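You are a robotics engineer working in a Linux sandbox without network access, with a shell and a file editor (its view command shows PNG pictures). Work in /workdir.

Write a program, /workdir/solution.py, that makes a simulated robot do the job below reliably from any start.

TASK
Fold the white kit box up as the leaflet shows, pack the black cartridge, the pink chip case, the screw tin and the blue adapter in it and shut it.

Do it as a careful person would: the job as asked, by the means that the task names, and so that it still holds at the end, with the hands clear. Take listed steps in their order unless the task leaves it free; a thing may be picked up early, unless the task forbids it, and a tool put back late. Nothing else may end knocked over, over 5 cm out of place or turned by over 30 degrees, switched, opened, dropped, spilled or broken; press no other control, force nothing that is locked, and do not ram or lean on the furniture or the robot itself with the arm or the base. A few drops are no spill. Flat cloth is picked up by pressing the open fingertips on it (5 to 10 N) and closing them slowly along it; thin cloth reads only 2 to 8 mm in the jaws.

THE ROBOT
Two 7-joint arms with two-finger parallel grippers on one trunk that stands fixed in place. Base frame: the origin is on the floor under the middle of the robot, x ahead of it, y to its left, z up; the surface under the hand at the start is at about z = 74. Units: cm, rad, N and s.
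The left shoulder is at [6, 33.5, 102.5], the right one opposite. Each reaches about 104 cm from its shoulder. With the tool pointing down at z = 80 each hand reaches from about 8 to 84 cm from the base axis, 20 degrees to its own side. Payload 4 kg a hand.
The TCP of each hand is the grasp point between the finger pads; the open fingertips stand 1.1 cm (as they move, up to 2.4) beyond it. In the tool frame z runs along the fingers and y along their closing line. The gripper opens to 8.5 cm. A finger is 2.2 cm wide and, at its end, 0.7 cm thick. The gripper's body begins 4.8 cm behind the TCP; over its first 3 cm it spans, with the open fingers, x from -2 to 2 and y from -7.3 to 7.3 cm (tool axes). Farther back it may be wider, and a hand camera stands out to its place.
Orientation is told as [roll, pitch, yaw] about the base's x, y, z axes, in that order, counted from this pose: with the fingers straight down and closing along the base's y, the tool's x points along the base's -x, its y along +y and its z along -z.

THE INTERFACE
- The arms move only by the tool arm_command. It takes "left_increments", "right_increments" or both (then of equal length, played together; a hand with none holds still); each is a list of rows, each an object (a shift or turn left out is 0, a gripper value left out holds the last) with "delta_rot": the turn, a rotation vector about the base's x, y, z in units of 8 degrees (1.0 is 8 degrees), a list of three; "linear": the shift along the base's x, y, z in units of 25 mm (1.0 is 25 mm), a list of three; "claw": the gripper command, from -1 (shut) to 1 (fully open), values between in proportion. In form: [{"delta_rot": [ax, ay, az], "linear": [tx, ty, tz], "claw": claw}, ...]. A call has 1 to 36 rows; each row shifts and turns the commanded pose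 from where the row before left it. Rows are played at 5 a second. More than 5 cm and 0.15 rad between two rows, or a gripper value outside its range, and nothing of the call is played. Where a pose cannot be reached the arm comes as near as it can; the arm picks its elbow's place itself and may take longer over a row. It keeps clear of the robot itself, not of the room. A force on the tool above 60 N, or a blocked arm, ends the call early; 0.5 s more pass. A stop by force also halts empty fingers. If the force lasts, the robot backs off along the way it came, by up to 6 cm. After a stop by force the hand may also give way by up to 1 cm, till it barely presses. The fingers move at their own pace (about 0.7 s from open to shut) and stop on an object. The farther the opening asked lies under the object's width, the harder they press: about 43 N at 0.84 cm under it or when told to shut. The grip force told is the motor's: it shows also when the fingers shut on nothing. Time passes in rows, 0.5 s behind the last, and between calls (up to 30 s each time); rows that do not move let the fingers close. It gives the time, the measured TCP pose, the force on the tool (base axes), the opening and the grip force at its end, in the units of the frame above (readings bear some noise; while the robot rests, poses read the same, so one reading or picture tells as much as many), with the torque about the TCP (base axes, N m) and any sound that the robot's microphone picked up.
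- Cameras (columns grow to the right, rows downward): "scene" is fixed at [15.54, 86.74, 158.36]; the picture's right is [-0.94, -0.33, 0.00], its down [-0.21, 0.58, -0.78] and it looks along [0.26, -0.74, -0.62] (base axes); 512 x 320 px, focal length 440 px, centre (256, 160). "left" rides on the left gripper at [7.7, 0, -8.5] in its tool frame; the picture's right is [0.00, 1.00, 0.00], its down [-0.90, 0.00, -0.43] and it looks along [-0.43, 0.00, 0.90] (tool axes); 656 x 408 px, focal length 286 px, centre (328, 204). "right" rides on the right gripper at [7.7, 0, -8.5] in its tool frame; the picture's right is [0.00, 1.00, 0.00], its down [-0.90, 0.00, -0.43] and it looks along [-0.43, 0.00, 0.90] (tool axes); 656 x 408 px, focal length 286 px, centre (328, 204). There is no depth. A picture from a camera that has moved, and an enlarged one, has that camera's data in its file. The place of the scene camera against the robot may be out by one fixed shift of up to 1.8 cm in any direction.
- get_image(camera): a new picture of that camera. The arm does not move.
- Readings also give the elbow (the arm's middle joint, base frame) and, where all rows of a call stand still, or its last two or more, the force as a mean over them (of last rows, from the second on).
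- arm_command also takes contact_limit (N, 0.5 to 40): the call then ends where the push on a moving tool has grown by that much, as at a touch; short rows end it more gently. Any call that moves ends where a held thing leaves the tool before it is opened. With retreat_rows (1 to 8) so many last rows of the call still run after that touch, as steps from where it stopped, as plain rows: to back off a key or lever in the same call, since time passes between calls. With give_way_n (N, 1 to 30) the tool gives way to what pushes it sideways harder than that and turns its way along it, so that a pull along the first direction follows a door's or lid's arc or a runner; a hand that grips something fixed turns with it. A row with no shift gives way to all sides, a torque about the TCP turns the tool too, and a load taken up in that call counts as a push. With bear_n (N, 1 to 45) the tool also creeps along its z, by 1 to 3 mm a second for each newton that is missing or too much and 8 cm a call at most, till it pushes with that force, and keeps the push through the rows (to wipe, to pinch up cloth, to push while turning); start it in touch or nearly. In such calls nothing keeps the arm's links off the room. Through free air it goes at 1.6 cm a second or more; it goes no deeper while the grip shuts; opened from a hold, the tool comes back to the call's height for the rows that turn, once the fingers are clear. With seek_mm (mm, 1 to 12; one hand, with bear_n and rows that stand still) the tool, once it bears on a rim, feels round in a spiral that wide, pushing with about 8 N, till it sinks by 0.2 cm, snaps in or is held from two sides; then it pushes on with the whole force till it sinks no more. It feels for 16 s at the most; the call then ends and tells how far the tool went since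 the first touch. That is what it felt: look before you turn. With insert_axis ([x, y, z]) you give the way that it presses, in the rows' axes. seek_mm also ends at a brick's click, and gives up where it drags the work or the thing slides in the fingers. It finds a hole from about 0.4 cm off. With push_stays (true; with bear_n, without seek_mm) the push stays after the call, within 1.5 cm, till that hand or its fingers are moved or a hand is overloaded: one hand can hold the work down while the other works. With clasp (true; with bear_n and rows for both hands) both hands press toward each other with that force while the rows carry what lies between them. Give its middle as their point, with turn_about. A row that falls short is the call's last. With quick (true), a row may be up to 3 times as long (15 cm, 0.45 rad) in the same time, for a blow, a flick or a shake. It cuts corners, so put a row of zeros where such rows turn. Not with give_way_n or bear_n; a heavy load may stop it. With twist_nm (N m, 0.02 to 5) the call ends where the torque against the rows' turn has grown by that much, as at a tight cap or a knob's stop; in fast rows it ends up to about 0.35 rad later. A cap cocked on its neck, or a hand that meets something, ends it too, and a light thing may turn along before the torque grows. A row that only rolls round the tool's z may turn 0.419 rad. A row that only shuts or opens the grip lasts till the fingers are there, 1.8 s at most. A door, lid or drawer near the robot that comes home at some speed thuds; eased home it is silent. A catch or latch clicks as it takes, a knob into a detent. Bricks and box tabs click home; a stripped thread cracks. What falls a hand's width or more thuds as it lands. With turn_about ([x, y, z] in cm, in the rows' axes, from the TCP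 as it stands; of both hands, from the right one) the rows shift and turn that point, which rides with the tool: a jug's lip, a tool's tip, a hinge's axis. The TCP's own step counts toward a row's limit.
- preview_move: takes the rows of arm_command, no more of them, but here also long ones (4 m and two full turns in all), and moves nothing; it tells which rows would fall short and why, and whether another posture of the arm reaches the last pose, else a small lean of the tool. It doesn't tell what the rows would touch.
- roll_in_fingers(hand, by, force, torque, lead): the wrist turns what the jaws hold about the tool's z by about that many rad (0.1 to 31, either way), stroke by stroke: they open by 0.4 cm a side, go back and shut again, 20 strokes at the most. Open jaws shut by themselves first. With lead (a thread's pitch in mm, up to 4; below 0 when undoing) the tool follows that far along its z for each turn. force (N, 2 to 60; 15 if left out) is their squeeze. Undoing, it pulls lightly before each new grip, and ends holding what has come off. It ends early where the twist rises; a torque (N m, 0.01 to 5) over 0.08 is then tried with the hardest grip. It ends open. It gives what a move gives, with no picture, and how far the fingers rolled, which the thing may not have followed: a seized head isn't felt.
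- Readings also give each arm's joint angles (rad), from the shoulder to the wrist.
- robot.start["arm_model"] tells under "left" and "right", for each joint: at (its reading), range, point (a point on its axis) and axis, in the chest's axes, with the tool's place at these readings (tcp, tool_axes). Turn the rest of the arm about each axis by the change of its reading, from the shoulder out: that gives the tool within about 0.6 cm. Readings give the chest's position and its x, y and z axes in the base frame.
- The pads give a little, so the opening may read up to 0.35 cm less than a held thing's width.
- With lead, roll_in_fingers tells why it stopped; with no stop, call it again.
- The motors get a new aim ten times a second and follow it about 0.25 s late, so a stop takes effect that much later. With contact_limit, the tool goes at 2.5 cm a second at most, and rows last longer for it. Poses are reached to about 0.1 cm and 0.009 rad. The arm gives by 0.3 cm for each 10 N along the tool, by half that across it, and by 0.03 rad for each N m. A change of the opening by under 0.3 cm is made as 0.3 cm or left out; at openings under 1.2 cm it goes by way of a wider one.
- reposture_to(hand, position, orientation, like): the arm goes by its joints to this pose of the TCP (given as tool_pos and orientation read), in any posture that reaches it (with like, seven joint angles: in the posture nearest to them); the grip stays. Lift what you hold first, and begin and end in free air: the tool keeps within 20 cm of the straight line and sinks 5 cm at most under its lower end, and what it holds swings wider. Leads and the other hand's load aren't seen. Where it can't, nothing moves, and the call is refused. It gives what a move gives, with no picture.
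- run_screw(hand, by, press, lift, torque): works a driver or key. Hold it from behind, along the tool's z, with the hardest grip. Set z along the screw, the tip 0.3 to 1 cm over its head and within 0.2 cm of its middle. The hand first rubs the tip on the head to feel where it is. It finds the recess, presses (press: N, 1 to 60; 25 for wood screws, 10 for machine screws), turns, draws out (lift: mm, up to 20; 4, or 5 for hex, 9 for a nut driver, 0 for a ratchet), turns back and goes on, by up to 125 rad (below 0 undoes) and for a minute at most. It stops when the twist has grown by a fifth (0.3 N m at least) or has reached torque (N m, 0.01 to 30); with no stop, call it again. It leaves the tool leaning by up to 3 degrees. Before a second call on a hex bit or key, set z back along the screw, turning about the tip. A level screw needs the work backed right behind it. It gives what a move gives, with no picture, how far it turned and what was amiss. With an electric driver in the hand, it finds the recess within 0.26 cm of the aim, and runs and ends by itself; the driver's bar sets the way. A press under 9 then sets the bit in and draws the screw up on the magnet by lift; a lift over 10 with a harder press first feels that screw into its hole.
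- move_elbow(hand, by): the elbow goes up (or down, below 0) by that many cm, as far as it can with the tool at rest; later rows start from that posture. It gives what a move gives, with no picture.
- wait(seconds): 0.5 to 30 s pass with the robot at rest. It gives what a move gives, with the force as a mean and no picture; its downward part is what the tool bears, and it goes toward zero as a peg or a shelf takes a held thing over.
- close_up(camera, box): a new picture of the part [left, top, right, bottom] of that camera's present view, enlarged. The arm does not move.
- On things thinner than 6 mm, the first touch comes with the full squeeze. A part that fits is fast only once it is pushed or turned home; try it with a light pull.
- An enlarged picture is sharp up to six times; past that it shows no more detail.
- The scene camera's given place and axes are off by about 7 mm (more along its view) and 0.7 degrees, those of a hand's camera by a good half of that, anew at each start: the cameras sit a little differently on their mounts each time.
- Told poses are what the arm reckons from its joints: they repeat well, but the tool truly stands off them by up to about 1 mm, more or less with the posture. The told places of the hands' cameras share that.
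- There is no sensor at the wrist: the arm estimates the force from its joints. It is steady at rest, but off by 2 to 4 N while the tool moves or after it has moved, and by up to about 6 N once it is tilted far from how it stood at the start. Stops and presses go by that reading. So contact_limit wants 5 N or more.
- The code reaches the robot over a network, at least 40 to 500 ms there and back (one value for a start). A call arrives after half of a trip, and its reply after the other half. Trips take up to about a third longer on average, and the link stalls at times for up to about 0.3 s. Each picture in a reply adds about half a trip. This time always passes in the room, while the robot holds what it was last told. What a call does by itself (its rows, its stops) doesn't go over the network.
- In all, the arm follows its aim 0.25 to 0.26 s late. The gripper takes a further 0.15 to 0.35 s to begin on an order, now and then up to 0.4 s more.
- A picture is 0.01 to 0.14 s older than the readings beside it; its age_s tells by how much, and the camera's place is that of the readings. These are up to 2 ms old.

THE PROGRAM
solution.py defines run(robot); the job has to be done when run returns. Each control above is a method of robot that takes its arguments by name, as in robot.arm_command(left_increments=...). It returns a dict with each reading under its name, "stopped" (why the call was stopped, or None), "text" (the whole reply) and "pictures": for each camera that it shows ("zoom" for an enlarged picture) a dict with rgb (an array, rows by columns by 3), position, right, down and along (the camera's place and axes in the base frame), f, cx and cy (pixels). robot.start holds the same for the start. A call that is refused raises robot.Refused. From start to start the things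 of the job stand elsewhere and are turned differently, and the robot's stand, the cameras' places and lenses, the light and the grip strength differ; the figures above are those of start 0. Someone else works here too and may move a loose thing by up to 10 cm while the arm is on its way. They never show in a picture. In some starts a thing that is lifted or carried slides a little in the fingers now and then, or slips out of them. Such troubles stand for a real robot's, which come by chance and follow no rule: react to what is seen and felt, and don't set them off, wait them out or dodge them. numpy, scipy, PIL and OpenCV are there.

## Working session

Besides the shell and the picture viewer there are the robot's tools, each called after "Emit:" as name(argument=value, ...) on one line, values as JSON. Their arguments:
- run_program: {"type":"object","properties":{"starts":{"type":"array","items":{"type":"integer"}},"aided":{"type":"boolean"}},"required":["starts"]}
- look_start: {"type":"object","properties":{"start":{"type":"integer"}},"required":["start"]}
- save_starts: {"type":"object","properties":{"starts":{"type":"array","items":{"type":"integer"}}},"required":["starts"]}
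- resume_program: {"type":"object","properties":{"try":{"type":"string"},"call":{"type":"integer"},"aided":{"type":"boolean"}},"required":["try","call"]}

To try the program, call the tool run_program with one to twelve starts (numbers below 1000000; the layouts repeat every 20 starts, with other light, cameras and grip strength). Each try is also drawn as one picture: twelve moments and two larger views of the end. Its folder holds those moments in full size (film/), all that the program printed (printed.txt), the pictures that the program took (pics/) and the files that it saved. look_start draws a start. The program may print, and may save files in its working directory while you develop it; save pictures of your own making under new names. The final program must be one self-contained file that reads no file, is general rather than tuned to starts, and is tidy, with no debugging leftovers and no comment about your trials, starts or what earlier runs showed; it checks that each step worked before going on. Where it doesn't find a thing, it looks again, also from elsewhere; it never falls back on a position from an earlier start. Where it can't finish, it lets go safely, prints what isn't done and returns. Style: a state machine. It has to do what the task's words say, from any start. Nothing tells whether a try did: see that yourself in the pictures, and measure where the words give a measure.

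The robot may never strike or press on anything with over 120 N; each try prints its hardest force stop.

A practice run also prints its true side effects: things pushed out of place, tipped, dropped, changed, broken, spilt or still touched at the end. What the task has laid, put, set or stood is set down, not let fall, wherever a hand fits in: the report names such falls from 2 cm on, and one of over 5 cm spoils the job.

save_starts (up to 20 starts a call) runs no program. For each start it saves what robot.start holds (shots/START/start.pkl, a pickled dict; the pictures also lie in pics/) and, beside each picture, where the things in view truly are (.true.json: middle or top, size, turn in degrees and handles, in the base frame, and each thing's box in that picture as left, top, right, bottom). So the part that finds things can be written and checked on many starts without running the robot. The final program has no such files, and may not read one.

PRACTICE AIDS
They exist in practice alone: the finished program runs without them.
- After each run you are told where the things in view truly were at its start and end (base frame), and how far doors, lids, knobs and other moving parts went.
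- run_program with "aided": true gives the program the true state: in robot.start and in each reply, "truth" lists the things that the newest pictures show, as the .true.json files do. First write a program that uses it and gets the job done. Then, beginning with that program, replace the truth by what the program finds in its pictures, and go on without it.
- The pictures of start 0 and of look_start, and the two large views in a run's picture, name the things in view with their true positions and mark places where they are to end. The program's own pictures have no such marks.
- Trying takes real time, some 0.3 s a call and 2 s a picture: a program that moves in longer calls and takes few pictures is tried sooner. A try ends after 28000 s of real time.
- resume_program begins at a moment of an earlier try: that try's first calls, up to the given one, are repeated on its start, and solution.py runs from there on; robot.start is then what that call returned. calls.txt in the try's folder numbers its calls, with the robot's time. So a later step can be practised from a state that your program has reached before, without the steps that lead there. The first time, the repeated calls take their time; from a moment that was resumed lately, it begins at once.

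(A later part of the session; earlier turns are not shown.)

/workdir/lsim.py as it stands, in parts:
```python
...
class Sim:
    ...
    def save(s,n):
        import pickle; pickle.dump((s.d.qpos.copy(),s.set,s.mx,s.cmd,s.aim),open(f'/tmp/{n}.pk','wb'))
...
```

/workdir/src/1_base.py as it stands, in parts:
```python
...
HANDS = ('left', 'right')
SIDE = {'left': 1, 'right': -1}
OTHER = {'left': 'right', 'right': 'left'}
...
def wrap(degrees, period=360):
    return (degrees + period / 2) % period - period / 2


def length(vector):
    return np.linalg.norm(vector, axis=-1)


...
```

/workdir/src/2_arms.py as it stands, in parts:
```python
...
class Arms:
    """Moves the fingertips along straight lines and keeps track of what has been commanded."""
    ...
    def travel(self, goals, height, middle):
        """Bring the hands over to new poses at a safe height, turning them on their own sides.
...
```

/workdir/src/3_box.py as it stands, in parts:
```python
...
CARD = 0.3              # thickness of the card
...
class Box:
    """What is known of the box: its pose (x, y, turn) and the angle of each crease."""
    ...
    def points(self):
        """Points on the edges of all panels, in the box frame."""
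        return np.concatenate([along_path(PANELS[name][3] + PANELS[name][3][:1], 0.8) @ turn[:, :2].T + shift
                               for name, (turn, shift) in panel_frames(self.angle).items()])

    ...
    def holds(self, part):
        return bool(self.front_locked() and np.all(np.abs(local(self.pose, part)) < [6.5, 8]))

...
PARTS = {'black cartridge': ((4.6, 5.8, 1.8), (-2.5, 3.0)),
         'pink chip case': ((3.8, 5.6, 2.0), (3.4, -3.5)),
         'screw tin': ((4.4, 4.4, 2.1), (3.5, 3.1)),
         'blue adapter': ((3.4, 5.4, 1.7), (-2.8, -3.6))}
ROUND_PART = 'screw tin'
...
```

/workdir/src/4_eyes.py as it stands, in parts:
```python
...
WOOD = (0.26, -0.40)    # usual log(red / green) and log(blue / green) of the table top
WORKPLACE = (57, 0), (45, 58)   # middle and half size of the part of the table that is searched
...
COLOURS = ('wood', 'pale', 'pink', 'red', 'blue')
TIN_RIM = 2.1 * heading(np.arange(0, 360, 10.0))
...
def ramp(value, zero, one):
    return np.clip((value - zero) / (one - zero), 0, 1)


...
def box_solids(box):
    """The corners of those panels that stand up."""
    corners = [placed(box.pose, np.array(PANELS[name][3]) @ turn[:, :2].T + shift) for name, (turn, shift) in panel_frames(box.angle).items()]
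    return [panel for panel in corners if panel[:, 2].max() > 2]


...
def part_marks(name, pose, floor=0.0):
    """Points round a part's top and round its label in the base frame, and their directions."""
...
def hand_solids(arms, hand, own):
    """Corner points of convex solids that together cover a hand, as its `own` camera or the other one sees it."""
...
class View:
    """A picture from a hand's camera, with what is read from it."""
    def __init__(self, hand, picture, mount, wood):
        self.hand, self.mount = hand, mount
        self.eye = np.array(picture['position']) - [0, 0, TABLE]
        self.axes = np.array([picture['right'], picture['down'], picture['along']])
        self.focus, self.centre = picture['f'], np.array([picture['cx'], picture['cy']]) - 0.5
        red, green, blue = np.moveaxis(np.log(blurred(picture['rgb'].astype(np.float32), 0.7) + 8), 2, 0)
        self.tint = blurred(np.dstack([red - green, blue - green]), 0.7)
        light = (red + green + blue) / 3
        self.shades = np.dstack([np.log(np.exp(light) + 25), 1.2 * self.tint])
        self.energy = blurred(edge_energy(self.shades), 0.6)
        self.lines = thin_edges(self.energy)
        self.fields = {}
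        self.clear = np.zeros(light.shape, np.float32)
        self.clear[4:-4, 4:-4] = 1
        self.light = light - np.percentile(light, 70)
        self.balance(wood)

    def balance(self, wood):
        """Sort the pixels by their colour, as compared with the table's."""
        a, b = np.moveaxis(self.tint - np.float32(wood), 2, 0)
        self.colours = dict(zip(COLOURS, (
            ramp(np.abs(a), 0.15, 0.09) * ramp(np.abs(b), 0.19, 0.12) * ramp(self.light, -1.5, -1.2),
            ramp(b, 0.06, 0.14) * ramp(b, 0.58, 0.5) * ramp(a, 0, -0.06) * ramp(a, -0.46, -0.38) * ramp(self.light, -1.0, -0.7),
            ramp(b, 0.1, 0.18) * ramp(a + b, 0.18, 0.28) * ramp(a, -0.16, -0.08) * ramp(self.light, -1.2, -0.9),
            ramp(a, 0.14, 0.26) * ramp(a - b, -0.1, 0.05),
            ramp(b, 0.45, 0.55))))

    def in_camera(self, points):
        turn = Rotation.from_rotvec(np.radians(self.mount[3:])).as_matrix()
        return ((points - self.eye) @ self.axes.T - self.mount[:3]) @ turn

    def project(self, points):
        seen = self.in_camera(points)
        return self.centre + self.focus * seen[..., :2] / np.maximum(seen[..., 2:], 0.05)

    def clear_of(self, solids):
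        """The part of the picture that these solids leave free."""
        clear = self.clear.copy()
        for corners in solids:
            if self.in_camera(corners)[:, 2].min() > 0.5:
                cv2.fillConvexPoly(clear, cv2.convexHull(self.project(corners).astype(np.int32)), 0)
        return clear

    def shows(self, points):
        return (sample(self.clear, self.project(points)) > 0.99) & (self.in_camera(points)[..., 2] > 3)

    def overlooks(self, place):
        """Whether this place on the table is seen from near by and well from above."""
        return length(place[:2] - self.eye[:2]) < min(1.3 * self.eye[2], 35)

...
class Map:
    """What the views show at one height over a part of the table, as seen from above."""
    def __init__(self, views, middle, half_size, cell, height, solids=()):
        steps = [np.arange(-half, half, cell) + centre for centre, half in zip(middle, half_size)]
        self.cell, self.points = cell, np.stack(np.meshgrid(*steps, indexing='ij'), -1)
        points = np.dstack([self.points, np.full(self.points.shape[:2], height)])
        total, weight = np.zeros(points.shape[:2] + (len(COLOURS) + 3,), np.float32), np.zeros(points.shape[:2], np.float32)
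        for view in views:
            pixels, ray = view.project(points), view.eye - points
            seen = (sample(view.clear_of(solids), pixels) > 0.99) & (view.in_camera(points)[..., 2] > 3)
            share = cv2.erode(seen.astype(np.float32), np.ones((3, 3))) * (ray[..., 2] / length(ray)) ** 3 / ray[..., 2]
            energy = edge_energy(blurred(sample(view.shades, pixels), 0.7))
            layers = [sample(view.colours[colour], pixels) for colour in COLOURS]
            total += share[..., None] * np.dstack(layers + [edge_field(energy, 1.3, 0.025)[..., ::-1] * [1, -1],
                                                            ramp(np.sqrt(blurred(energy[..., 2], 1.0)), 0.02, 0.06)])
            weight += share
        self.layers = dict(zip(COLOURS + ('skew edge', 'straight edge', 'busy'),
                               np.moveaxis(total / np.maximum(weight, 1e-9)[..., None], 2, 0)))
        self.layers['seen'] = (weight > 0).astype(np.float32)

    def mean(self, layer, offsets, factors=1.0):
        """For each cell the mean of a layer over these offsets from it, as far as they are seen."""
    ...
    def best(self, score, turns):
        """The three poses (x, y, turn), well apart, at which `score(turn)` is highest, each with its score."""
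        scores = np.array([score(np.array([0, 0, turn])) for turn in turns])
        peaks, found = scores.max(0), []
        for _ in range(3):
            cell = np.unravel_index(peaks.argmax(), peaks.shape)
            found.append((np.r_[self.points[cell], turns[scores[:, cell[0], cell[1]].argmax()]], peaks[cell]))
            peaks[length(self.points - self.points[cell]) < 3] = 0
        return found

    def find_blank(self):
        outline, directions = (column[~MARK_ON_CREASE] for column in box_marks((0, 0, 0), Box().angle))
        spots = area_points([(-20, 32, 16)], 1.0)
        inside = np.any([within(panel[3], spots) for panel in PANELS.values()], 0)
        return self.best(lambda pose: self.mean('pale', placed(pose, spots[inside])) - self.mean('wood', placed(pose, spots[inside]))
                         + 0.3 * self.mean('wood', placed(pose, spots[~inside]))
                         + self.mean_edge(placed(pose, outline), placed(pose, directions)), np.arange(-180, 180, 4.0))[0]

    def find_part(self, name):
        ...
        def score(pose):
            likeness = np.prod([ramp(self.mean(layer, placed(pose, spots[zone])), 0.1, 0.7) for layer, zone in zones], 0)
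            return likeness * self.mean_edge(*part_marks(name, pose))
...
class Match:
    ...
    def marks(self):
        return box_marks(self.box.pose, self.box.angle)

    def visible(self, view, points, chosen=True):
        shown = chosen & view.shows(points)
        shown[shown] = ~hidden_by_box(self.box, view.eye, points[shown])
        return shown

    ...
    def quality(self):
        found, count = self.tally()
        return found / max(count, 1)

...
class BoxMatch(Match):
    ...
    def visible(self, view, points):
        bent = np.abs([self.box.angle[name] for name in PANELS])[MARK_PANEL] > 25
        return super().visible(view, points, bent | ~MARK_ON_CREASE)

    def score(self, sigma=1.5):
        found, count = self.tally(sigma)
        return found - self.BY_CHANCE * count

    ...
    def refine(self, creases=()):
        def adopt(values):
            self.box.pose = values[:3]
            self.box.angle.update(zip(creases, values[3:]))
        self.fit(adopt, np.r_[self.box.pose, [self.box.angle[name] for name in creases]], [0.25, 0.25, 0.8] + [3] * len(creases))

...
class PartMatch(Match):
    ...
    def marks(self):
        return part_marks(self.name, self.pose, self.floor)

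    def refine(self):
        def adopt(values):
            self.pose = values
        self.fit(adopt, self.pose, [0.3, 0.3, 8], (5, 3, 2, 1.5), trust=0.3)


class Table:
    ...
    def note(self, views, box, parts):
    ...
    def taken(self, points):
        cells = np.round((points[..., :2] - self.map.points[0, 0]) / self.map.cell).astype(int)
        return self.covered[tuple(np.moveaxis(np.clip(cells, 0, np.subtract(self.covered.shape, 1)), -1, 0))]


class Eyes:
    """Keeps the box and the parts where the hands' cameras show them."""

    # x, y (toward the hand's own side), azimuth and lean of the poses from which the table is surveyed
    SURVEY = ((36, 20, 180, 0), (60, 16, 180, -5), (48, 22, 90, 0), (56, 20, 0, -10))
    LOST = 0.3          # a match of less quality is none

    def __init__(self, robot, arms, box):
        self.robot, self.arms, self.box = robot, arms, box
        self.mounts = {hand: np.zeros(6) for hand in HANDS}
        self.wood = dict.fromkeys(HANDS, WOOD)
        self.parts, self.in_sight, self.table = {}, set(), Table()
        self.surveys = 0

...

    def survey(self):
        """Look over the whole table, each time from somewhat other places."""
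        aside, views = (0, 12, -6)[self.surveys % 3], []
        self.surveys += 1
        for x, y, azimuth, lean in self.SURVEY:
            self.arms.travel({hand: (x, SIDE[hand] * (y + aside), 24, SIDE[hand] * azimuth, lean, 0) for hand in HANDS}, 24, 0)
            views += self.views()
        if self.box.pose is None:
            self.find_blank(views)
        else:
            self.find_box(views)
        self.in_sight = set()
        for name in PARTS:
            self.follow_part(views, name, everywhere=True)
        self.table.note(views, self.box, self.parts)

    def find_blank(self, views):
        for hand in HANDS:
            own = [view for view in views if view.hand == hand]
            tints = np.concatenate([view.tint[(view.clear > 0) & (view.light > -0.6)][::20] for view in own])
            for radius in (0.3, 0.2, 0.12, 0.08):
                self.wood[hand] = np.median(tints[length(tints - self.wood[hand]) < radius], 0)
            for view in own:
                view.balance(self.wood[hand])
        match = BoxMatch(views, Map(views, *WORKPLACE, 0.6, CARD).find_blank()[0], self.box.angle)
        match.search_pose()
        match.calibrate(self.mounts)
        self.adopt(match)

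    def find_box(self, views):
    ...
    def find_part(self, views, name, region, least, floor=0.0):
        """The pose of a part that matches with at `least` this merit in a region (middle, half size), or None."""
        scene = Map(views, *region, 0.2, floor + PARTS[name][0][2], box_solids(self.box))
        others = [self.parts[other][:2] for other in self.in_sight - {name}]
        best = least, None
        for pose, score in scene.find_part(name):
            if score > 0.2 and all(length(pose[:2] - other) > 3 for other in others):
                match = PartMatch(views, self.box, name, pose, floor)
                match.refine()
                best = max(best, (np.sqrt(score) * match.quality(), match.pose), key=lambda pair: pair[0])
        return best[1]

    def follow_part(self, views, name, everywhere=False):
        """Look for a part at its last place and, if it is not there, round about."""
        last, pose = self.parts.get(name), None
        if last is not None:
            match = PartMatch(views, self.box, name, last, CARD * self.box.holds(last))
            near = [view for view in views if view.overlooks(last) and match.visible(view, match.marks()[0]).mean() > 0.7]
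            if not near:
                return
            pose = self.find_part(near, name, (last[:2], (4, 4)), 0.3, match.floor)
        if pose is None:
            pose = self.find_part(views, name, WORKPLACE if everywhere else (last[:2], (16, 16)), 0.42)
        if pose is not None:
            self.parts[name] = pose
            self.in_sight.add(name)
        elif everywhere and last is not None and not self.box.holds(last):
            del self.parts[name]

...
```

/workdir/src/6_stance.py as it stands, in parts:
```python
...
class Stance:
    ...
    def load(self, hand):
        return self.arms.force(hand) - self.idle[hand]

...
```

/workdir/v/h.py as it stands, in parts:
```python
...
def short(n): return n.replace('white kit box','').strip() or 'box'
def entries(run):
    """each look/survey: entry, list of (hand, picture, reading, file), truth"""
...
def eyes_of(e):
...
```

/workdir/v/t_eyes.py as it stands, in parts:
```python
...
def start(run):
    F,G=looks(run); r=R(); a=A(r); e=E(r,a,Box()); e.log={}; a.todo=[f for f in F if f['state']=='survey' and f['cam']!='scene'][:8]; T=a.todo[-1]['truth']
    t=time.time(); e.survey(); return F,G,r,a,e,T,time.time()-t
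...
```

View /workdir/v/a.png

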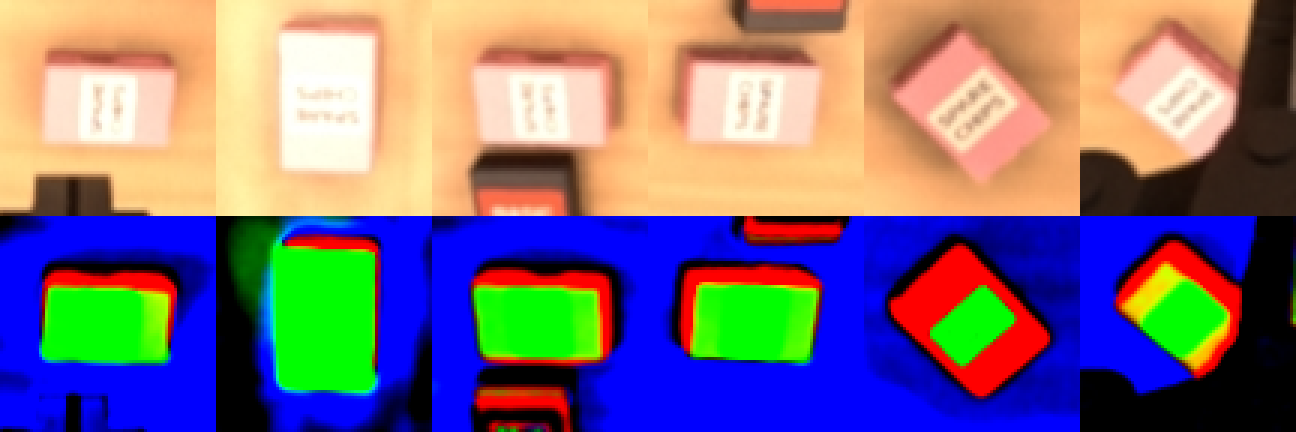

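```bash
cd /workdir; python3 - <<'E'
p='src/4_eyes.py'; s=open(p).read()
s=s.replace('''        self.light = light - np.percentile(light, 70)
''','''        self.light = light - np.percentile(light, 70)
        self.glare = ramp(np.exp(red) - 8, 244, 252)
''')
a=s.index("    def balance(self, wood):"); b=s.index("    def in_camera")
s=s[:a]+'''    def balance(self, wood):
        """Sort the pixels by their colour, as compared with the table's. In glare a thing may be redder than it shows."""
        a, b = np.moveaxis(self.tint - np.float32(wood), 2, 0)
        redder = a + 0.3 * self.glare
        self.colours = dict(zip(COLOURS, (
            ramp(a, 0.15, 0.09) * ramp(redder, -0.15, -0.09) * ramp(np.abs(b), 0.19, 0.12) * ramp(self.light, -1.5, -1.2),
            ramp(b, 0.06, 0.14) * ramp(b, 0.58, 0.5) * ramp(a, 0, -0.06) * ramp(a, -0.46, -0.38) * ramp(self.light, -1.0, -0.7),
            ramp(b, 0.1, 0.18) * ramp(redder + b, 0.18, 0.28) * ramp(redder, -0.16, -0.08) * ramp(self.light, -1.2, -0.9),
            ramp(a, 0.14, 0.26) * ramp(a - b, -0.1, 0.05),
            ramp(b, 0.45, 0.55))))

'''+s[b:]
a=s.index("    def survey(self):"); b=s.index("    def find_blank(self, views):")
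s=s[:a]+'''    def survey(self):
        """Look over the whole table; while a part is missing, once more from other places."""
        for _ in self.ASIDE:
            aside, views = self.ASIDE[self.surveys % len(self.ASIDE)], []
            self.surveys += 1
            for x, y, azimuth, lean in self.SURVEY:
                self.arms.travel({hand: (x, SIDE[hand] * (y + aside), 24, SIDE[hand] * azimuth, lean, 0) for hand in HANDS}, 24, 0)
                views += self.views()
            self.take_stock(views)
            if len(self.parts) == len(PARTS):
                break

    def take_stock(self, views):
        if self.box.pose is None:
            self.find_blank(views)
        else:
            self.find_box(views)
        self.in_sight = set()
        for name in PARTS:
            self.follow_part(views, name, everywhere=True)
        self.table.note(views, self.box, self.parts)

'''+s[b:]
s=s.replace('''    LOST = 0.3 ''','''    ASIDE = (0, 12, -6)     # how much farther to the side these poses are from one survey to the next
    LOST = 0.3 ''')
open(p,'w').write(s)
E
cat > /tmp/t.py <<'E'
exec(open('/workdir/v/h.py').read())
for e in [e for e in entries('053_start35') if e['what']=='eyes.survey']:
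    eyes,V=eyes_of(e); eyes.parts.clear(); eyes.take_stock(V); print({n[:4]:(np.round(p,1).tolist(),e['truth'][n]['centre'][:2]) for n,p in eyes.parts.items()})
E
python3 /tmp/t.py; ls shots | tr '\n' ' '; ls shots/0 shots/0/pics
```

```text
{'blac': ([56.7, 21.7, -3.0], [56.7, 21.7]), 'pink': ([45.5, 21.3, 88.1], [45.4, 21.3]), 'scre': ([41.1, -25.1, -0.0], [41.1, -25.1]), 'blue': ([57.4, -20.8, 72.0], [57.4, -20.8])}
{'blac': ([51.5, 20.0, -1.2], [51.5, 19.8]), 'scre': ([41.1, -25.2, 0.0], [41.1, -25.1]), 'blue': ([57.4, -20.8, 71.7], [57.4, -20.8])}
{'blac': ([43.3, -13.5, 59.2], [43.3, -13.5]), 'pink': ([40.3, 21.2, 45.2], [40.2, 21.2]), 'scre': ([41.1, -25.1, -0.0], [41.1, -25.1]), 'blue': ([57.4, -20.8, 72.0], [57.4, -20.8])}
0 1 10 11 12 13 14 15 16 17 18 19 2 3 4 5 6 7 8 9 shots/0:
pics
start.pkl

shots/0/pics:
000_left.json
000_left.png
000_left.true.json
000_right.json
000_right.png
000_right.true.json
000_scene.json
000_scene.png
000_scene.true.json
```

Emit:
save_starts(starts=[1000,1001,1002,1003,1004,1005,1006,1007,1008,1009,1010,1011,1012,1013,1014,1015,1016,1017,1018,1019])

```text
shots/1000: start.pkl, pics/000_scene.true.json, pics/000_right.true.json, pics/000_left.true.json
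shots/1001: start.pkl, pics/000_scene.true.json, pics/000_right.true.json, pics/000_left.true.json
shots/1002: start.pkl, pics/000_scene.true.json, pics/000_right.true.json, pics/000_left.true.json
shots/1003: start.pkl, pics/000_scene.true.json, pics/000_right.true.json, pics/000_left.true.json
shots/1004: start.pkl, pics/000_scene.true.json, pics/000_right.true.json, pics/000_left.true.json
shots/1005: start.pkl, pics/000_scene.true.json, pics/000_right.true.json, pics/000_left.true.json
shots/1006: start.pkl, pics/000_scene.true.json, pics/000_right.true.json, pics/000_left.true.json
shots/1007: start.pkl, pics/000_scene.true.json, pics/000_right.true.json, pics/000_left.true.json
shots/1008: start.pkl, pics/000_scene.true.json, pics/000_right.true.json, pics/000_left.true.json
shots/1009: start.pkl, pics/000_scene.true.json, pics/000_right.true.json, pics/000_left.true.json
shots/1010: start.pkl, pics/000_scene.true.json, pics/000_right.true.json, pics/000_left.true.json
shots/1011: start.pkl, pics/000_scene.true.json, pics/000_right.true.json, pics/000_left.true.json
shots/1012: start.pkl, pics/000_scene.true.json, pics/000_right.true.json, pics/000_left.true.json
shots/1013: start.pkl, pics/000_scene.true.json, pics/000_right.true.json, pics/000_left.true.json
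shots/1014: start.pkl, pics/000_scene.true.json, pics/000_right.true.json, pics/000_left.true.json
shots/1015: start.pkl, pics/000_scene.true.json, pics/000_right.true.json, pics/000_left.true.json
shots/1016: start.pkl, pics/000_scene.true.json, pics/000_right.true.json, pics/000_left.true.json
shots/1017: start.pkl, pics/000_scene.true.json, pics/000_right.true.json, pics/000_left.true.json
shots/1018: start.pkl, pics/000_scene.true.json, pics/000_right.true.json, pics/000_left.true.json
shots/1019: start.pkl, pics/000_scene.true.json, pics/000_right.true.json, pics/000_left.true.json
```

Emit:
save_starts(starts=[1020,1021,1022,1023,1024,1025,1026,1027,1028,1029,1030,1031,1032,1033,1034,1035,1036,1037,1038,1039])

```text
shots/1020: start.pkl, pics/000_scene.true.json, pics/000_right.true.json, pics/000_left.true.json
shots/1021: start.pkl, pics/000_scene.true.json, pics/000_right.true.json, pics/000_left.true.json
shots/1022: start.pkl, pics/000_scene.true.json, pics/000_right.true.json, pics/000_left.true.json
shots/1023: start.pkl, pics/000_scene.true.json, pics/000_right.true.json, pics/000_left.true.json
shots/1024: start.pkl, pics/000_scene.true.json, pics/000_right.true.json, pics/000_left.true.json
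shots/1025: start.pkl, pics/000_scene.true.json, pics/000_right.true.json, pics/000_left.true.json
shots/1026: start.pkl, pics/000_scene.true.json, pics/000_right.true.json, pics/000_left.true.json
shots/1027: start.pkl, pics/000_scene.true.json, pics/000_right.true.json, pics/000_left.true.json
shots/1028: start.pkl, pics/000_scene.true.json, pics/000_right.true.json, pics/000_left.true.json
shots/1029: start.pkl, pics/000_scene.true.json, pics/000_right.true.json, pics/000_left.true.json
shots/1030: start.pkl, pics/000_scene.true.json, pics/000_right.true.json, pics/000_left.true.json
shots/1031: start.pkl, pics/000_scene.true.json, pics/000_right.true.json, pics/000_left.true.json
shots/1032: start.pkl, pics/000_scene.true.json, pics/000_right.true.json, pics/000_left.true.json
shots/1033: start.pkl, pics/000_scene.true.json, pics/000_right.true.json, pics/000_left.true.json
shots/1034: start.pkl, pics/000_scene.true.json, pics/000_right.true.json, pics/000_left.true.json
shots/1035: start.pkl, pics/000_scene.true.json, pics/000_right.true.json, pics/000_left.true.json
shots/1036: start.pkl, pics/000_scene.true.json, pics/000_right.true.json, pics/000_left.true.json
shots/1037: start.pkl, pics/000_scene.true.json, pics/000_right.true.json, pics/000_left.true.json
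shots/1038: start.pkl, pics/000_scene.true.json, pics/000_right.true.json, pics/000_left.true.json
shots/1039: start.pkl, pics/000_scene.true.json, pics/000_right.true.json, pics/000_left.true.json
```

Emit:
save_starts(starts=[1040,1041,1042,1043,1044,1045,1046,1047,1048,1049,1050,1051,1052,1053,1054,1055,1056,1057,1058,1059])

```text
shots/1040: start.pkl, pics/000_scene.true.json, pics/000_right.true.json, pics/000_left.true.json
shots/1041: start.pkl, pics/000_scene.true.json, pics/000_right.true.json, pics/000_left.true.json
shots/1042: start.pkl, pics/000_scene.true.json, pics/000_right.true.json, pics/000_left.true.json
shots/1043: start.pkl, pics/000_scene.true.json, pics/000_right.true.json, pics/000_left.true.json
shots/1044: start.pkl, pics/000_scene.true.json, pics/000_right.true.json, pics/000_left.true.json
shots/1045: start.pkl, pics/000_scene.true.json, pics/000_right.true.json, pics/000_left.true.json
shots/1046: start.pkl, pics/000_scene.true.json, pics/000_right.true.json, pics/000_left.true.json
shots/1047: start.pkl, pics/000_scene.true.json, pics/000_right.true.json, pics/000_left.true.json
shots/1048: start.pkl, pics/000_scene.true.json, pics/000_right.true.json, pics/000_left.true.json
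shots/1049: start.pkl, pics/000_scene.true.json, pics/000_right.true.json, pics/000_left.true.json
shots/1050: start.pkl, pics/000_scene.true.json, pics/000_right.true.json, pics/000_left.true.json
shots/1051: start.pkl, pics/000_scene.true.json, pics/000_right.true.json, pics/000_left.true.json
shots/1052: start.pkl, pics/000_scene.true.json, pics/000_right.true.json, pics/000_left.true.json
shots/1053: start.pkl, pics/000_scene.true.json, pics/000_right.true.json, pics/000_left.true.json
shots/1054: start.pkl, pics/000_scene.true.json, pics/000_right.true.json, pics/000_left.true.json
shots/1055: start.pkl, pics/000_scene.true.json, pics/000_right.true.json, pics/000_left.true.json
shots/1056: start.pkl, pics/000_scene.true.json, pics/000_right.true.json, pics/000_left.true.json
shots/1057: start.pkl, pics/000_scene.true.json, pics/000_right.true.json, pics/000_left.true.json
shots/1058: start.pkl, pics/000_scene.true.json, pics/000_right.true.json, pics/000_left.true.json
shots/1059: start.pkl, pics/000_scene.true.json, pics/000_right.true.json, pics/000_left.true.json
```

```bash
cd /workdir; cat > /tmp/t.py <<'E'
exec(open('/workdir/v/h.py').read())
E=[e for e in entries('053_start35') if e['what']=='eyes.survey']
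for e in E[:2]:
    eyes,V=eyes_of(e)
    eyes.find_box(V) if e['pose'] is not None else eyes.find_blank(V)
    name='pink chip case'; t=e['truth'][name]; last=np.r_[t['centre'][:2],t['yaw']+90]
    for pose,s in Map(V,*WORKPLACE,.2,2.0,box_solids(eyes.box)).find_part(name):
        m=PartMatch(V, eyes.box, name, pose, 0); m.refine(); print(np.round(pose,1),round(s,2),round(m.quality(),2))
    M=Map(V,last[:2],(8,8),.2,2.0,box_solids(eyes.box)); L=M.layers
    m=PartMatch(V, eyes.box, name, last, 0); print('true',m.quality(),[round(PartMatch([v], eyes.box, name, last, 0).quality(),2) for v in V])
    ims=[np.dstack([L['pink'],L['pale'],L['wood']]),np.dstack([L['busy']]*3),np.dstack([np.abs(L['straight edge'])]*3)]
    Image.fromarray(cv2.resize((np.hstack(ims).clip(0,1)*255).astype(np.uint8),None,fx=4,fy=4,interpolation=0)).save('v/a.png')
E
python3 /tmp/t.py
```

```text
[45.6 21.2 90. ] 0.45 0.63
[95.8 55.2 75. ] 0.13 0.07
[84.8 56.8 90. ] 0.13 0.25
true 0.603152830175679 [np.float64(0.71), np.float64(0.76), np.float64(0.6), np.float64(0.0), np.float64(0.44), np.float64(0.0), np.float64(0.0), np.float64(0.68)]
[45.4 21.4 90. ] 0.5 0.59
[51.4 20.   0. ] 0.13 0.45
[ 94.  -21.4 150. ] 0.12 0.17
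true 0.542237004675869 [np.float64(0.58), np.float64(0.0), np.float64(0.46), np.float64(0.0), np.float64(0.55), np.float64(0.0), np.float64(0.56), np.float64(0.0)]
```

View /workdir/v/a.png

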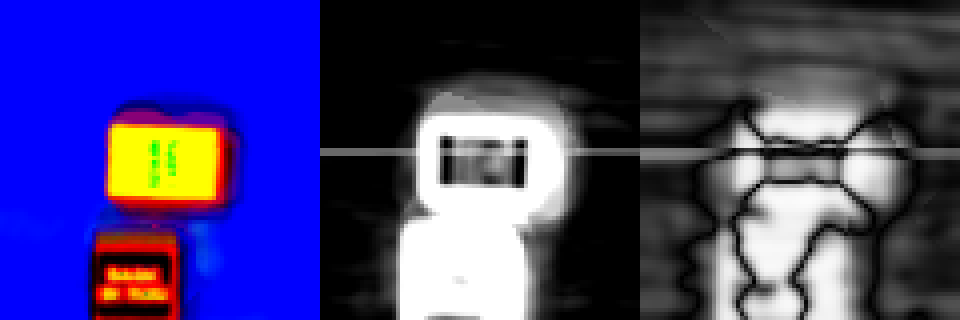

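```bash
cd /workdir; sed -i 's/share = cv2.erode(seen.astype(np.float32), np.ones((3, 3)))/share = cv2.erode(seen.astype(np.float32), np.ones((5, 5)))/' src/4_eyes.py
cat > v/t_shots.py <<'E'
exec(open('/workdir/v/h.py').read())
import json
def shot(n):
    s=pickle.load(open(f'/workdir/shots/{n}/start.pkl','rb')); T={}
    for f in glob.glob(f'/workdir/shots/{n}/pics/*.true.json'):
        d=json.load(open(f)); d=d if isinstance(d,list) else d.get('things',d)
        for t in d: T[short(t['name'])]=t
    return s,T
def prep(n):
    s,T=shot(n); arms=Arms.__new__(Arms); arms.reading=s; box=Box(); eyes=Eyes(None,arms,box); V=[]
    for c in HANDS:
        v=View(c,s['pictures'][c],eyes.mounts[c],WOOD); v.file=f'/workdir/shots/{n}/pics/000_{c}.png'
        v.clear=v.clear_of(hand_solids(arms,c,True)+hand_solids(arms,OTHER[c],False)); V.append(v)
    return eyes,V,T
if __name__=='__main__' and len(sys.argv)>1:
  out=[]
  for n in sys.argv[2:]:
    eyes,V,T=prep(n); r=dict(n=n,glare=[float((v.glare*v.clear).sum()/v.clear.sum()) for v in V],mean=[float(np.array(Image.open(v.file))[v.clear>0].mean()) for v in V])
    try: eyes.find_blank(V); t=T['box']; r['box']=np.r_[eyes.box.pose[:2]-t['centre'][:2],wrap(eyes.box.pose[2]-t['yaw']-90)]; r['q']=BoxMatch(V,eyes.box.pose,{}).quality()
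    except Trouble: t=T['box']; eyes.box.pose=np.r_[t['centre'][:2],t['yaw']+90]; r['box']=None
    r['wood']=dict(eyes.wood)
    for name in PARTS:
        t=T.get(name); true=None if t is None else np.r_[t['centre'][:2],t['yaw']+90]
        vis=0 if t is None else max(PartMatch(V,eyes.box,name,true,0).visible(v,part_marks(name,true)[0]).mean()*v.overlooks(true) for v in V)
        good=bad=0; where=None
        for pose,s in Map(V,*WORKPLACE,.2,PARTS[name][0][2]).find_part(name):
            m=PartMatch(V,eyes.box,name,pose,0); m.refine(); merit=np.sqrt(max(s,0))*m.quality()
            if t is not None and length(m.pose[:2]-true[:2])<1: good=max(good,merit)
            elif merit>bad: bad=merit; where=(m.pose[:2].round(),round(s,2),[k for k in PARTS if k in T and length(m.pose[:2]-T[k]['centre'][:2])<3])
        r[name]=(vis,good,bad,where)
    out.append(r)
  pickle.dump(out,open(sys.argv[1],'wb'))
E
(python3 v/t_shots.py /tmp/s1.pkl $(seq 0 19) $(seq 1000 1019) & python3 v/t_shots.py /tmp/s2.pkl $(seq 1020 1059); wait)
cat > v/t_shots2.py <<'E'
import pickle,numpy as np
R=pickle.load(open('/tmp/s1.pkl','rb'))+pickle.load(open('/tmp/s2.pkl','rb'))
print('glare',np.sort([max(r['glare']) for r in R]).round(2)[-10:],'mean',np.sort([m for r in R for m in r['mean']]).round()[[0,1,2,5,80,-5,-2,-1]])
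print('box bad',[(r['n'],None if r['box'] is None else r['box'].round(1)) for r in R if r['box'] is None or np.abs(r['box']).max()>1.5],'q',np.sort([r['q'] for r in R if 'q' in r]).round(2)[:6])
for name in ['black cartridge','pink chip case','screw tin','blue adapter']:
    g=sorted((round(r[name][1],2),r['n']) for r in R if r[name][0]>.95); b=sorted(((round(r[name][2],2),r['n'],r[name][3]) for r in R),key=lambda x:x[0])[::-1]
    print(name,len(g),'good',[(float(a),n) for a,n in g[:7]],'median',g[len(g)//2][0],'\n   bad',[(float(a),n,w[0].tolist(),float(w[1]),w[2]) for a,n,w in b[:4]])
E
python3 v/t_shots2.py
```

```text
glare [0.35 0.35 0.36 0.37 0.39 0.45 0.46 0.49 0.49 0.62] mean [111. 120. 123. 129. 156. 179. 185. 197.]
box bad [('9', array([ -0.4,   0.4, 179.4])), ('10', array([  16.5,   54.8, -143.8])), ('19', array([25.8, 63.8, 98.2])), ('1001', None), ('1011', None), ('1014', None), ('1018', array([42.4, 10. , 63.1])), ('1025', array([ 54.3,  24.3, -15.6])), ('1029', array([  -5.5,    0.8, -179.9])), ('1030', None), ('1031', None), ('1039', None), ('1045', array([ 50.6,  19.5, -93.1])), ('1051', None)] q [0.31 0.34 0.36 0.36 0.37 0.38]
black cartridge 68 good [(0.0, '1049'), (0.0, '12'), (0.45, '1047'), (0.47, '1044'), (0.48, '1004'), (0.48, '1039'), (0.49, '1011')] median 0.59 
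   bad [(0.72, '1049', [36.0, 14.0], 0.7699999809265137, ['black cartridge']), (0.45, '12', [67.0, 25.0], 0.6800000071525574, ['black cartridge']), (0.23, '1036', [35.0, 12.0], 0.3400000035762787, ['black cartridge']), (0.2, '1058', [67.0, 17.0], 0.1899999976158142, ['black cartridge'])]
pink chip case 65 good [(0.45, '1030'), (0.49, '11'), (0.5, '12'), (0.52, '1014'), (0.53, '1039'), (0.54, '10'), (0.55, '1013')] median 0.66 
   bad [(0.22, '1050', [36.0, -35.0], 0.41999998688697815, ['screw tin']), (0.22, '13', [36.0, -34.0], 0.4099999964237213, ['screw tin']), (0.2, '1053', [36.0, -34.0], 0.3400000035762787, ['screw tin']), (0.19, '1058', [34.0, -11.0], 0.27000001072883606, [])]
screw tin 64 good [(0.0, '1001'), (0.0, '1004'), (0.0, '1007'), (0.0, '1008'), (0.0, '1010'), (0.0, '1014'), (0.0, '1015')] median 0.68 
   bad [(0.81, '1035', [50.0, -42.0], 0.8899999856948853, []), (0.79, '6', [50.0, -42.0], 0.8799999952316284, []), (0.78, '5', [51.0, -42.0], 0.8899999856948853, []), (0.77, '4', [50.0, -32.0], 0.8899999856948853, [])]
blue adapter 66 good [(0.21, '19'), (0.24, '1014'), (0.25, '1008'), (0.27, '10'), (0.28, '1'), (0.28, '1055'), (0.28, '12')] median 0.57 
   bad [(0.18, '1007', [78.0, 54.0], 0.18000000715255737, []), (0.15, '1021', [72.0, 57.0], 0.18000000715255737, []), (0.14, '1054', [72.0, 49.0], 0.20000000298023224, []), (0.14, '1028', [74.0, 47.0], 0.10999999940395355, [])]
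```

```bash
cd /workdir; cat > /tmp/t.py <<'E'
__name__='x'; exec(open('/workdir/v/t_shots.py').read())
R=pickle.load(open('/tmp/s1.pkl','rb'))+pickle.load(open('/tmp/s2.pkl','rb'))
for r in R:
    if r['n'] in ('4','5','6','1001','1004','1035','1007'):
        s,T=shot(r['n']); print(r['n'],r['screw tin'],T.get('screw tin'))
ims=[np.array(Image.open(f'/workdir/shots/{n}/pics/000_right.png').convert('RGB')) for n in (4,1035)]
Image.fromarray(np.hstack(ims)).save('v/a.png')
E
python3 /tmp/t.py
```

```text
4 (np.float64(1.0), np.float64(0.8741222322657105), np.float64(0.7704885863889699), (array([ 50., -32.]), np.float32(0.89), [])) {'name': 'screw tin', 'centre': [61.4, -12.4, 75.0], 'size': [4.4, 4.4, 2.1], 'yaw': -100.0, 'tilt': 0, 'foot_top_z': [74.0, 76.1], 'box': [71, 202, 110, 232]}
5 (np.float64(1.0), 0, np.float64(0.7770111979989439), (array([ 51., -42.]), np.float32(0.89), [])) {'name': 'screw tin', 'centre': [51.4, -25.5, 75.0], 'size': [4.4, 4.4, 2.1], 'yaw': 44.0, 'tilt': 0, 'foot_top_z': [74.0, 76.1], 'box': [34, 168, 76, 200]}
6 (np.float64(1.0), 0, np.float64(0.7915318306808686), (array([ 50., -42.]), np.float32(0.88), [])) {'name': 'screw tin', 'centre': [68.5, -22.0, 75.0], 'size': [4.4, 4.4, 2.1], 'yaw': -26.0, 'tilt': 0, 'foot_top_z': [74.0, 76.1], 'box': [79, 267, 111, 292]}
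1001 (np.float64(1.0), 0, np.float64(0.6060567121974443), (array([ 54., -36.]), np.float32(0.93), [])) {'name': 'screw tin', 'centre': [49.1, -18.5, 75.0], 'size': [4.4, 4.4, 2.1], 'yaw': 178.0, 'tilt': 0, 'foot_top_z': [74.0, 76.1], 'box': [0, 123, 29, 156]}
1004 (np.float64(1.0), 0, np.float64(0.504973593858197), (array([ 50., -32.]), np.float32(0.92), [])) {'name': 'screw tin', 'centre': [61.4, -12.4, 75.0], 'size': [4.4, 4.4, 2.1], 'yaw': -100.0, 'tilt': 0, 'foot_top_z': [74.0, 76.1], 'box': [0, 183, 16, 216]}
1007 (np.float64(1.0), 0, np.float64(0.5653952403416879), (array([ 60., -41.]), np.float32(0.86), [])) {'name': 'screw tin', 'centre': [58.4, -27.1, 75.0], 'size': [4.4, 4.4, 2.1], 'yaw': -31.0, 'tilt': 0, 'foot_top_z': [74.0, 76.1], 'box': [43, 210, 82, 239]}
1035 (np.float64(1.0), np.float64(0.776385791992915), np.float64(0.8115971381222596), (array([ 50., -42.]), np.float32(0.89), [])) {'name': 'screw tin', 'centre': [41.1, -25.1, 75.0], 'size': [4.4, 4.4, 2.1], 'yaw': -144.0, 'tilt': 0, 'foot_top_z': [74.0, 76.1], 'box': [0, 96, 38, 132]}
```

View /workdir/v/a.png

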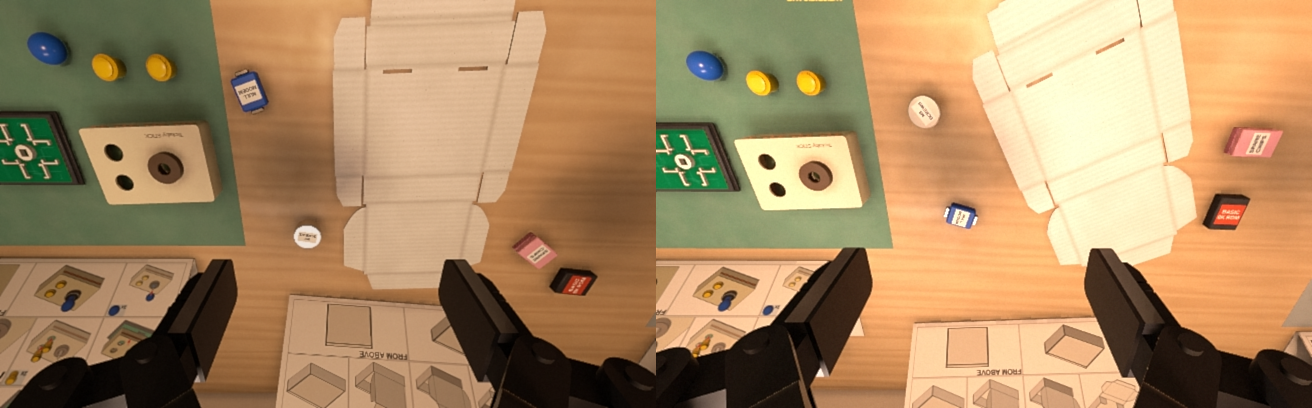

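```bash
cd /workdir; cat > /tmp/t.py <<'E'
exec(open('/workdir/v/h.py').read())
ims=[]
for run in ('053_start35','053_start26','052_start20','053_start38','053_start33','053_start39'):
    e=entries(run)[0]; eyes,V=eyes_of(e); eyes.take_stock(V); t=eyes.table; L=t.map.layers
    im=np.dstack([t.covered*1.0,L['wood']*.6,L['busy']*.7]); 
    closed=cv2.morphologyEx(t.covered.astype(np.uint8),cv2.MORPH_CLOSE,np.ones((25,25)))>0
    im[closed&~t.covered,0]=.6
    for p in eyes.parts.values(): c=((p[:2]-t.map.points[0,0])/.5).astype(int); cv2.circle(im,(int(c[1]),int(c[0])),4,(1,1,1),-1)
    ims.append(cv2.resize(im[::-1,::-1],None,fx=1.8,fy=1.8,interpolation=0))
    o=[]
    for pose,s in Map(V,*WORKPLACE,.2,2.1,box_solids(eyes.box)).find_part(ROUND_PART):
        m=PartMatch(V, eyes.box, ROUND_PART, pose, 0); m.refine(); o.append((pose[:2].round().tolist(),round(float(s),2),round(float(m.quality()),2)))
    print(run,o)
Image.fromarray((np.vstack([np.hstack(ims[:3]),np.hstack(ims[3:])]).clip(0,1)*255).astype(np.uint8)).save('v/a.png')
E
python3 /tmp/t.py
```

```text
053_start35 [([49.0, -42.0], 0.63, 0.33), ([42.0, -25.0], 0.62, 0.9), ([58.0, -20.0], 0.5, 0.23)]
053_start26 [([68.0, -23.0], 0.74, 0.88), ([50.0, -42.0], 0.64, 0.27), ([51.0, -29.0], 0.51, 0.26)]
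052_start20 [([55.0, -28.0], 0.91, 0.9), ([49.0, -47.0], 0.55, 0.37), ([40.0, -25.0], 0.51, 0.24)]
053_start38 [([31.0, -29.0], 0.83, 0.88), ([38.0, -44.0], 0.45, 0.36), ([49.0, -47.0], 0.44, 0.36)]
053_start33 [([37.0, -34.0], 0.84, 0.84), ([49.0, -47.0], 0.52, 0.41), ([49.0, -26.0], 0.45, 0.27)]
053_start39 [([33.0, -34.0], 0.84, 0.89), ([51.0, -35.0], 0.49, 0.22), ([44.0, -52.0], 0.49, 0.25)]
```

View /workdir/v/a.png

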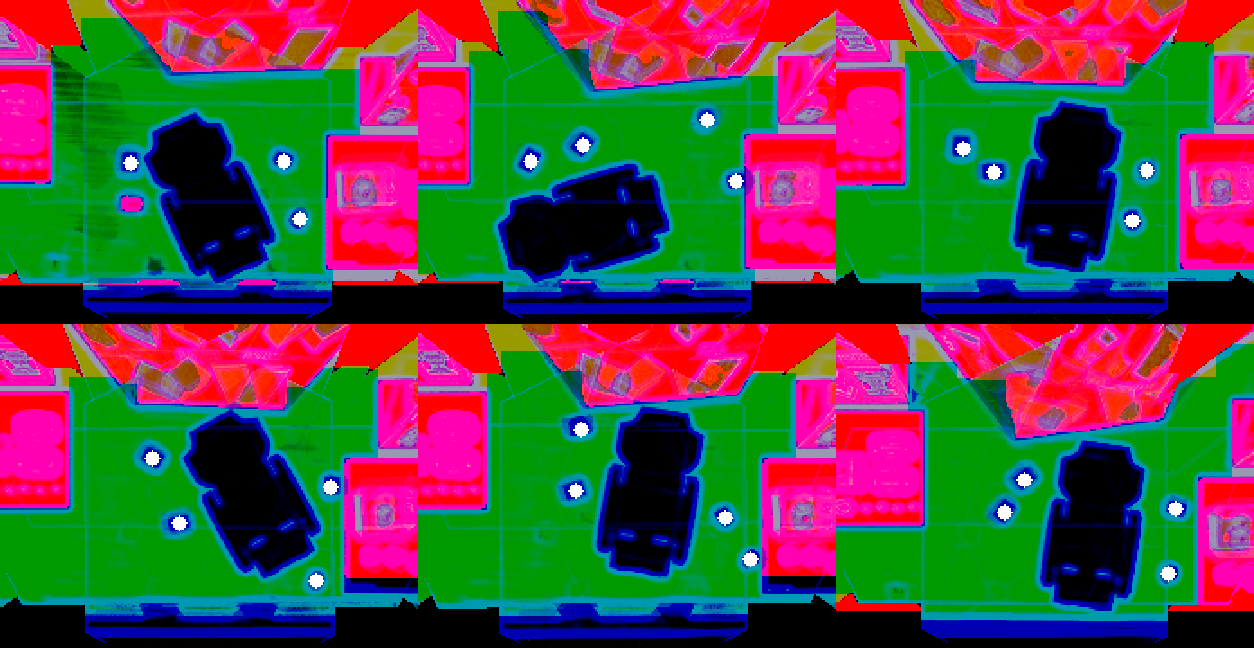

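```bash
cd /workdir; python3 - <<'E'
p='src/4_eyes.py'; s=open(p).read()
a=s.index("    def follow_part(self, views, name, everywhere=False):"); b=s.index("        if pose is not None:\n            self.parts[name] = pose")
s=s[:a]+'''    def follow_part(self, views, name, everywhere=False):
        """Look for a part at its last place and, if it is not there, round about."""
        last, pose = self.parts.get(name), None
        least = 0.42 if name == ROUND_PART else 0.3     # other round things are easily taken for the tin
        if last is not None:
            match = PartMatch(views, self.box, name, last, CARD * self.box.holds(last))
            near = [view for view in views if view.overlooks(last) and match.visible(view, match.marks()[0]).mean() > 0.7]
            if not near:
                return
            pose = self.find_part(near, name, (last[:2], (4, 4)), 0.75 * least, match.floor)
        if pose is None:
            pose = self.find_part(views, name, WORKPLACE if everywhere else (last[:2], (16, 16)), least)
            if pose is not None and not everywhere and self.table.taken(pose[:2] + 3 * TIN_RIM).mean() > 0.6:
                return
'''+s[b:]
s=s.replace('''        """The three poses (x, y, turn), well apart, at which `score(turn)` is highest, each with its score."""''','''        """The five poses (x, y, turn), well apart, at which `score(turn)` is highest, each with its score."""''').replace("        for _ in range(3):\n            cell = np.unravel_index","        for _ in range(5):\n            cell = np.unravel_index")
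s=s.replace("if score > 0.2 and all(","if score > 0.15 and all(")
open(p,'w').write(s)
E
cat > /tmp/t.py <<'E'
__name__='x'; exec(open('/workdir/v/t_shots.py').read())
ims=[]; name='blue adapter'
for n in (1008,1055,1,12,1014,19):
    eyes,V,T=prep(n); t=T['box']
    try: eyes.find_blank(V)
    except Trouble: pass
    for h in HANDS: eyes.mounts[h][:]=0
    eyes.box.pose=np.r_[t['centre'][:2],t['yaw']+90]; t=T[name]; true=np.r_[t['centre'][:2],t['yaw']+90]
    pose,s=Map(V,true[:2],(4,4),.2,1.7).find_part(name)[0]; m=PartMatch(V,eyes.box,name,pose,0); m.refine()
    v=min(V,key=lambda v:length(v.eye[:2]-true[:2])); c=v.project(np.r_[true[:2],1.7]); im=np.array(Image.open(v.file).convert('RGB'))
    print(n,round(s,2),round(m.quality(),2),(m.pose-true).round(1),round(length(v.eye[:2]-true[:2])))
    cr=lambda a: cv2.resize(cv2.getRectSubPix(a,(72,72),tuple(c)),None,fx=3,fy=3,interpolation=cv2.INTER_NEAREST)
    ims.append(np.vstack([cr(im),cr((np.dstack([v.colours['wood'],v.colours['pale'],v.colours['blue']])*255).astype(np.uint8))]))
Image.fromarray(np.hstack(ims)).save('v/a.png')
E
python3 /tmp/t.py
```

```text
1008 0.09 0.81 [-1.0e-01  4.0e-01 -1.8e+02] 3
1055 0.23 0.49 [-0.3  0.1  0.6] 13
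1 0.14 0.75 [-4.000e-01  1.000e-01  1.796e+02] 7
12 0.44 0.45 [-0.6 -0.2 -0.3] 22
1014 0.14 0.64 [-0.1 -0.4  1. ] 15
19 0.16 0.51 [-0.1  0.5  1.7] 6
```

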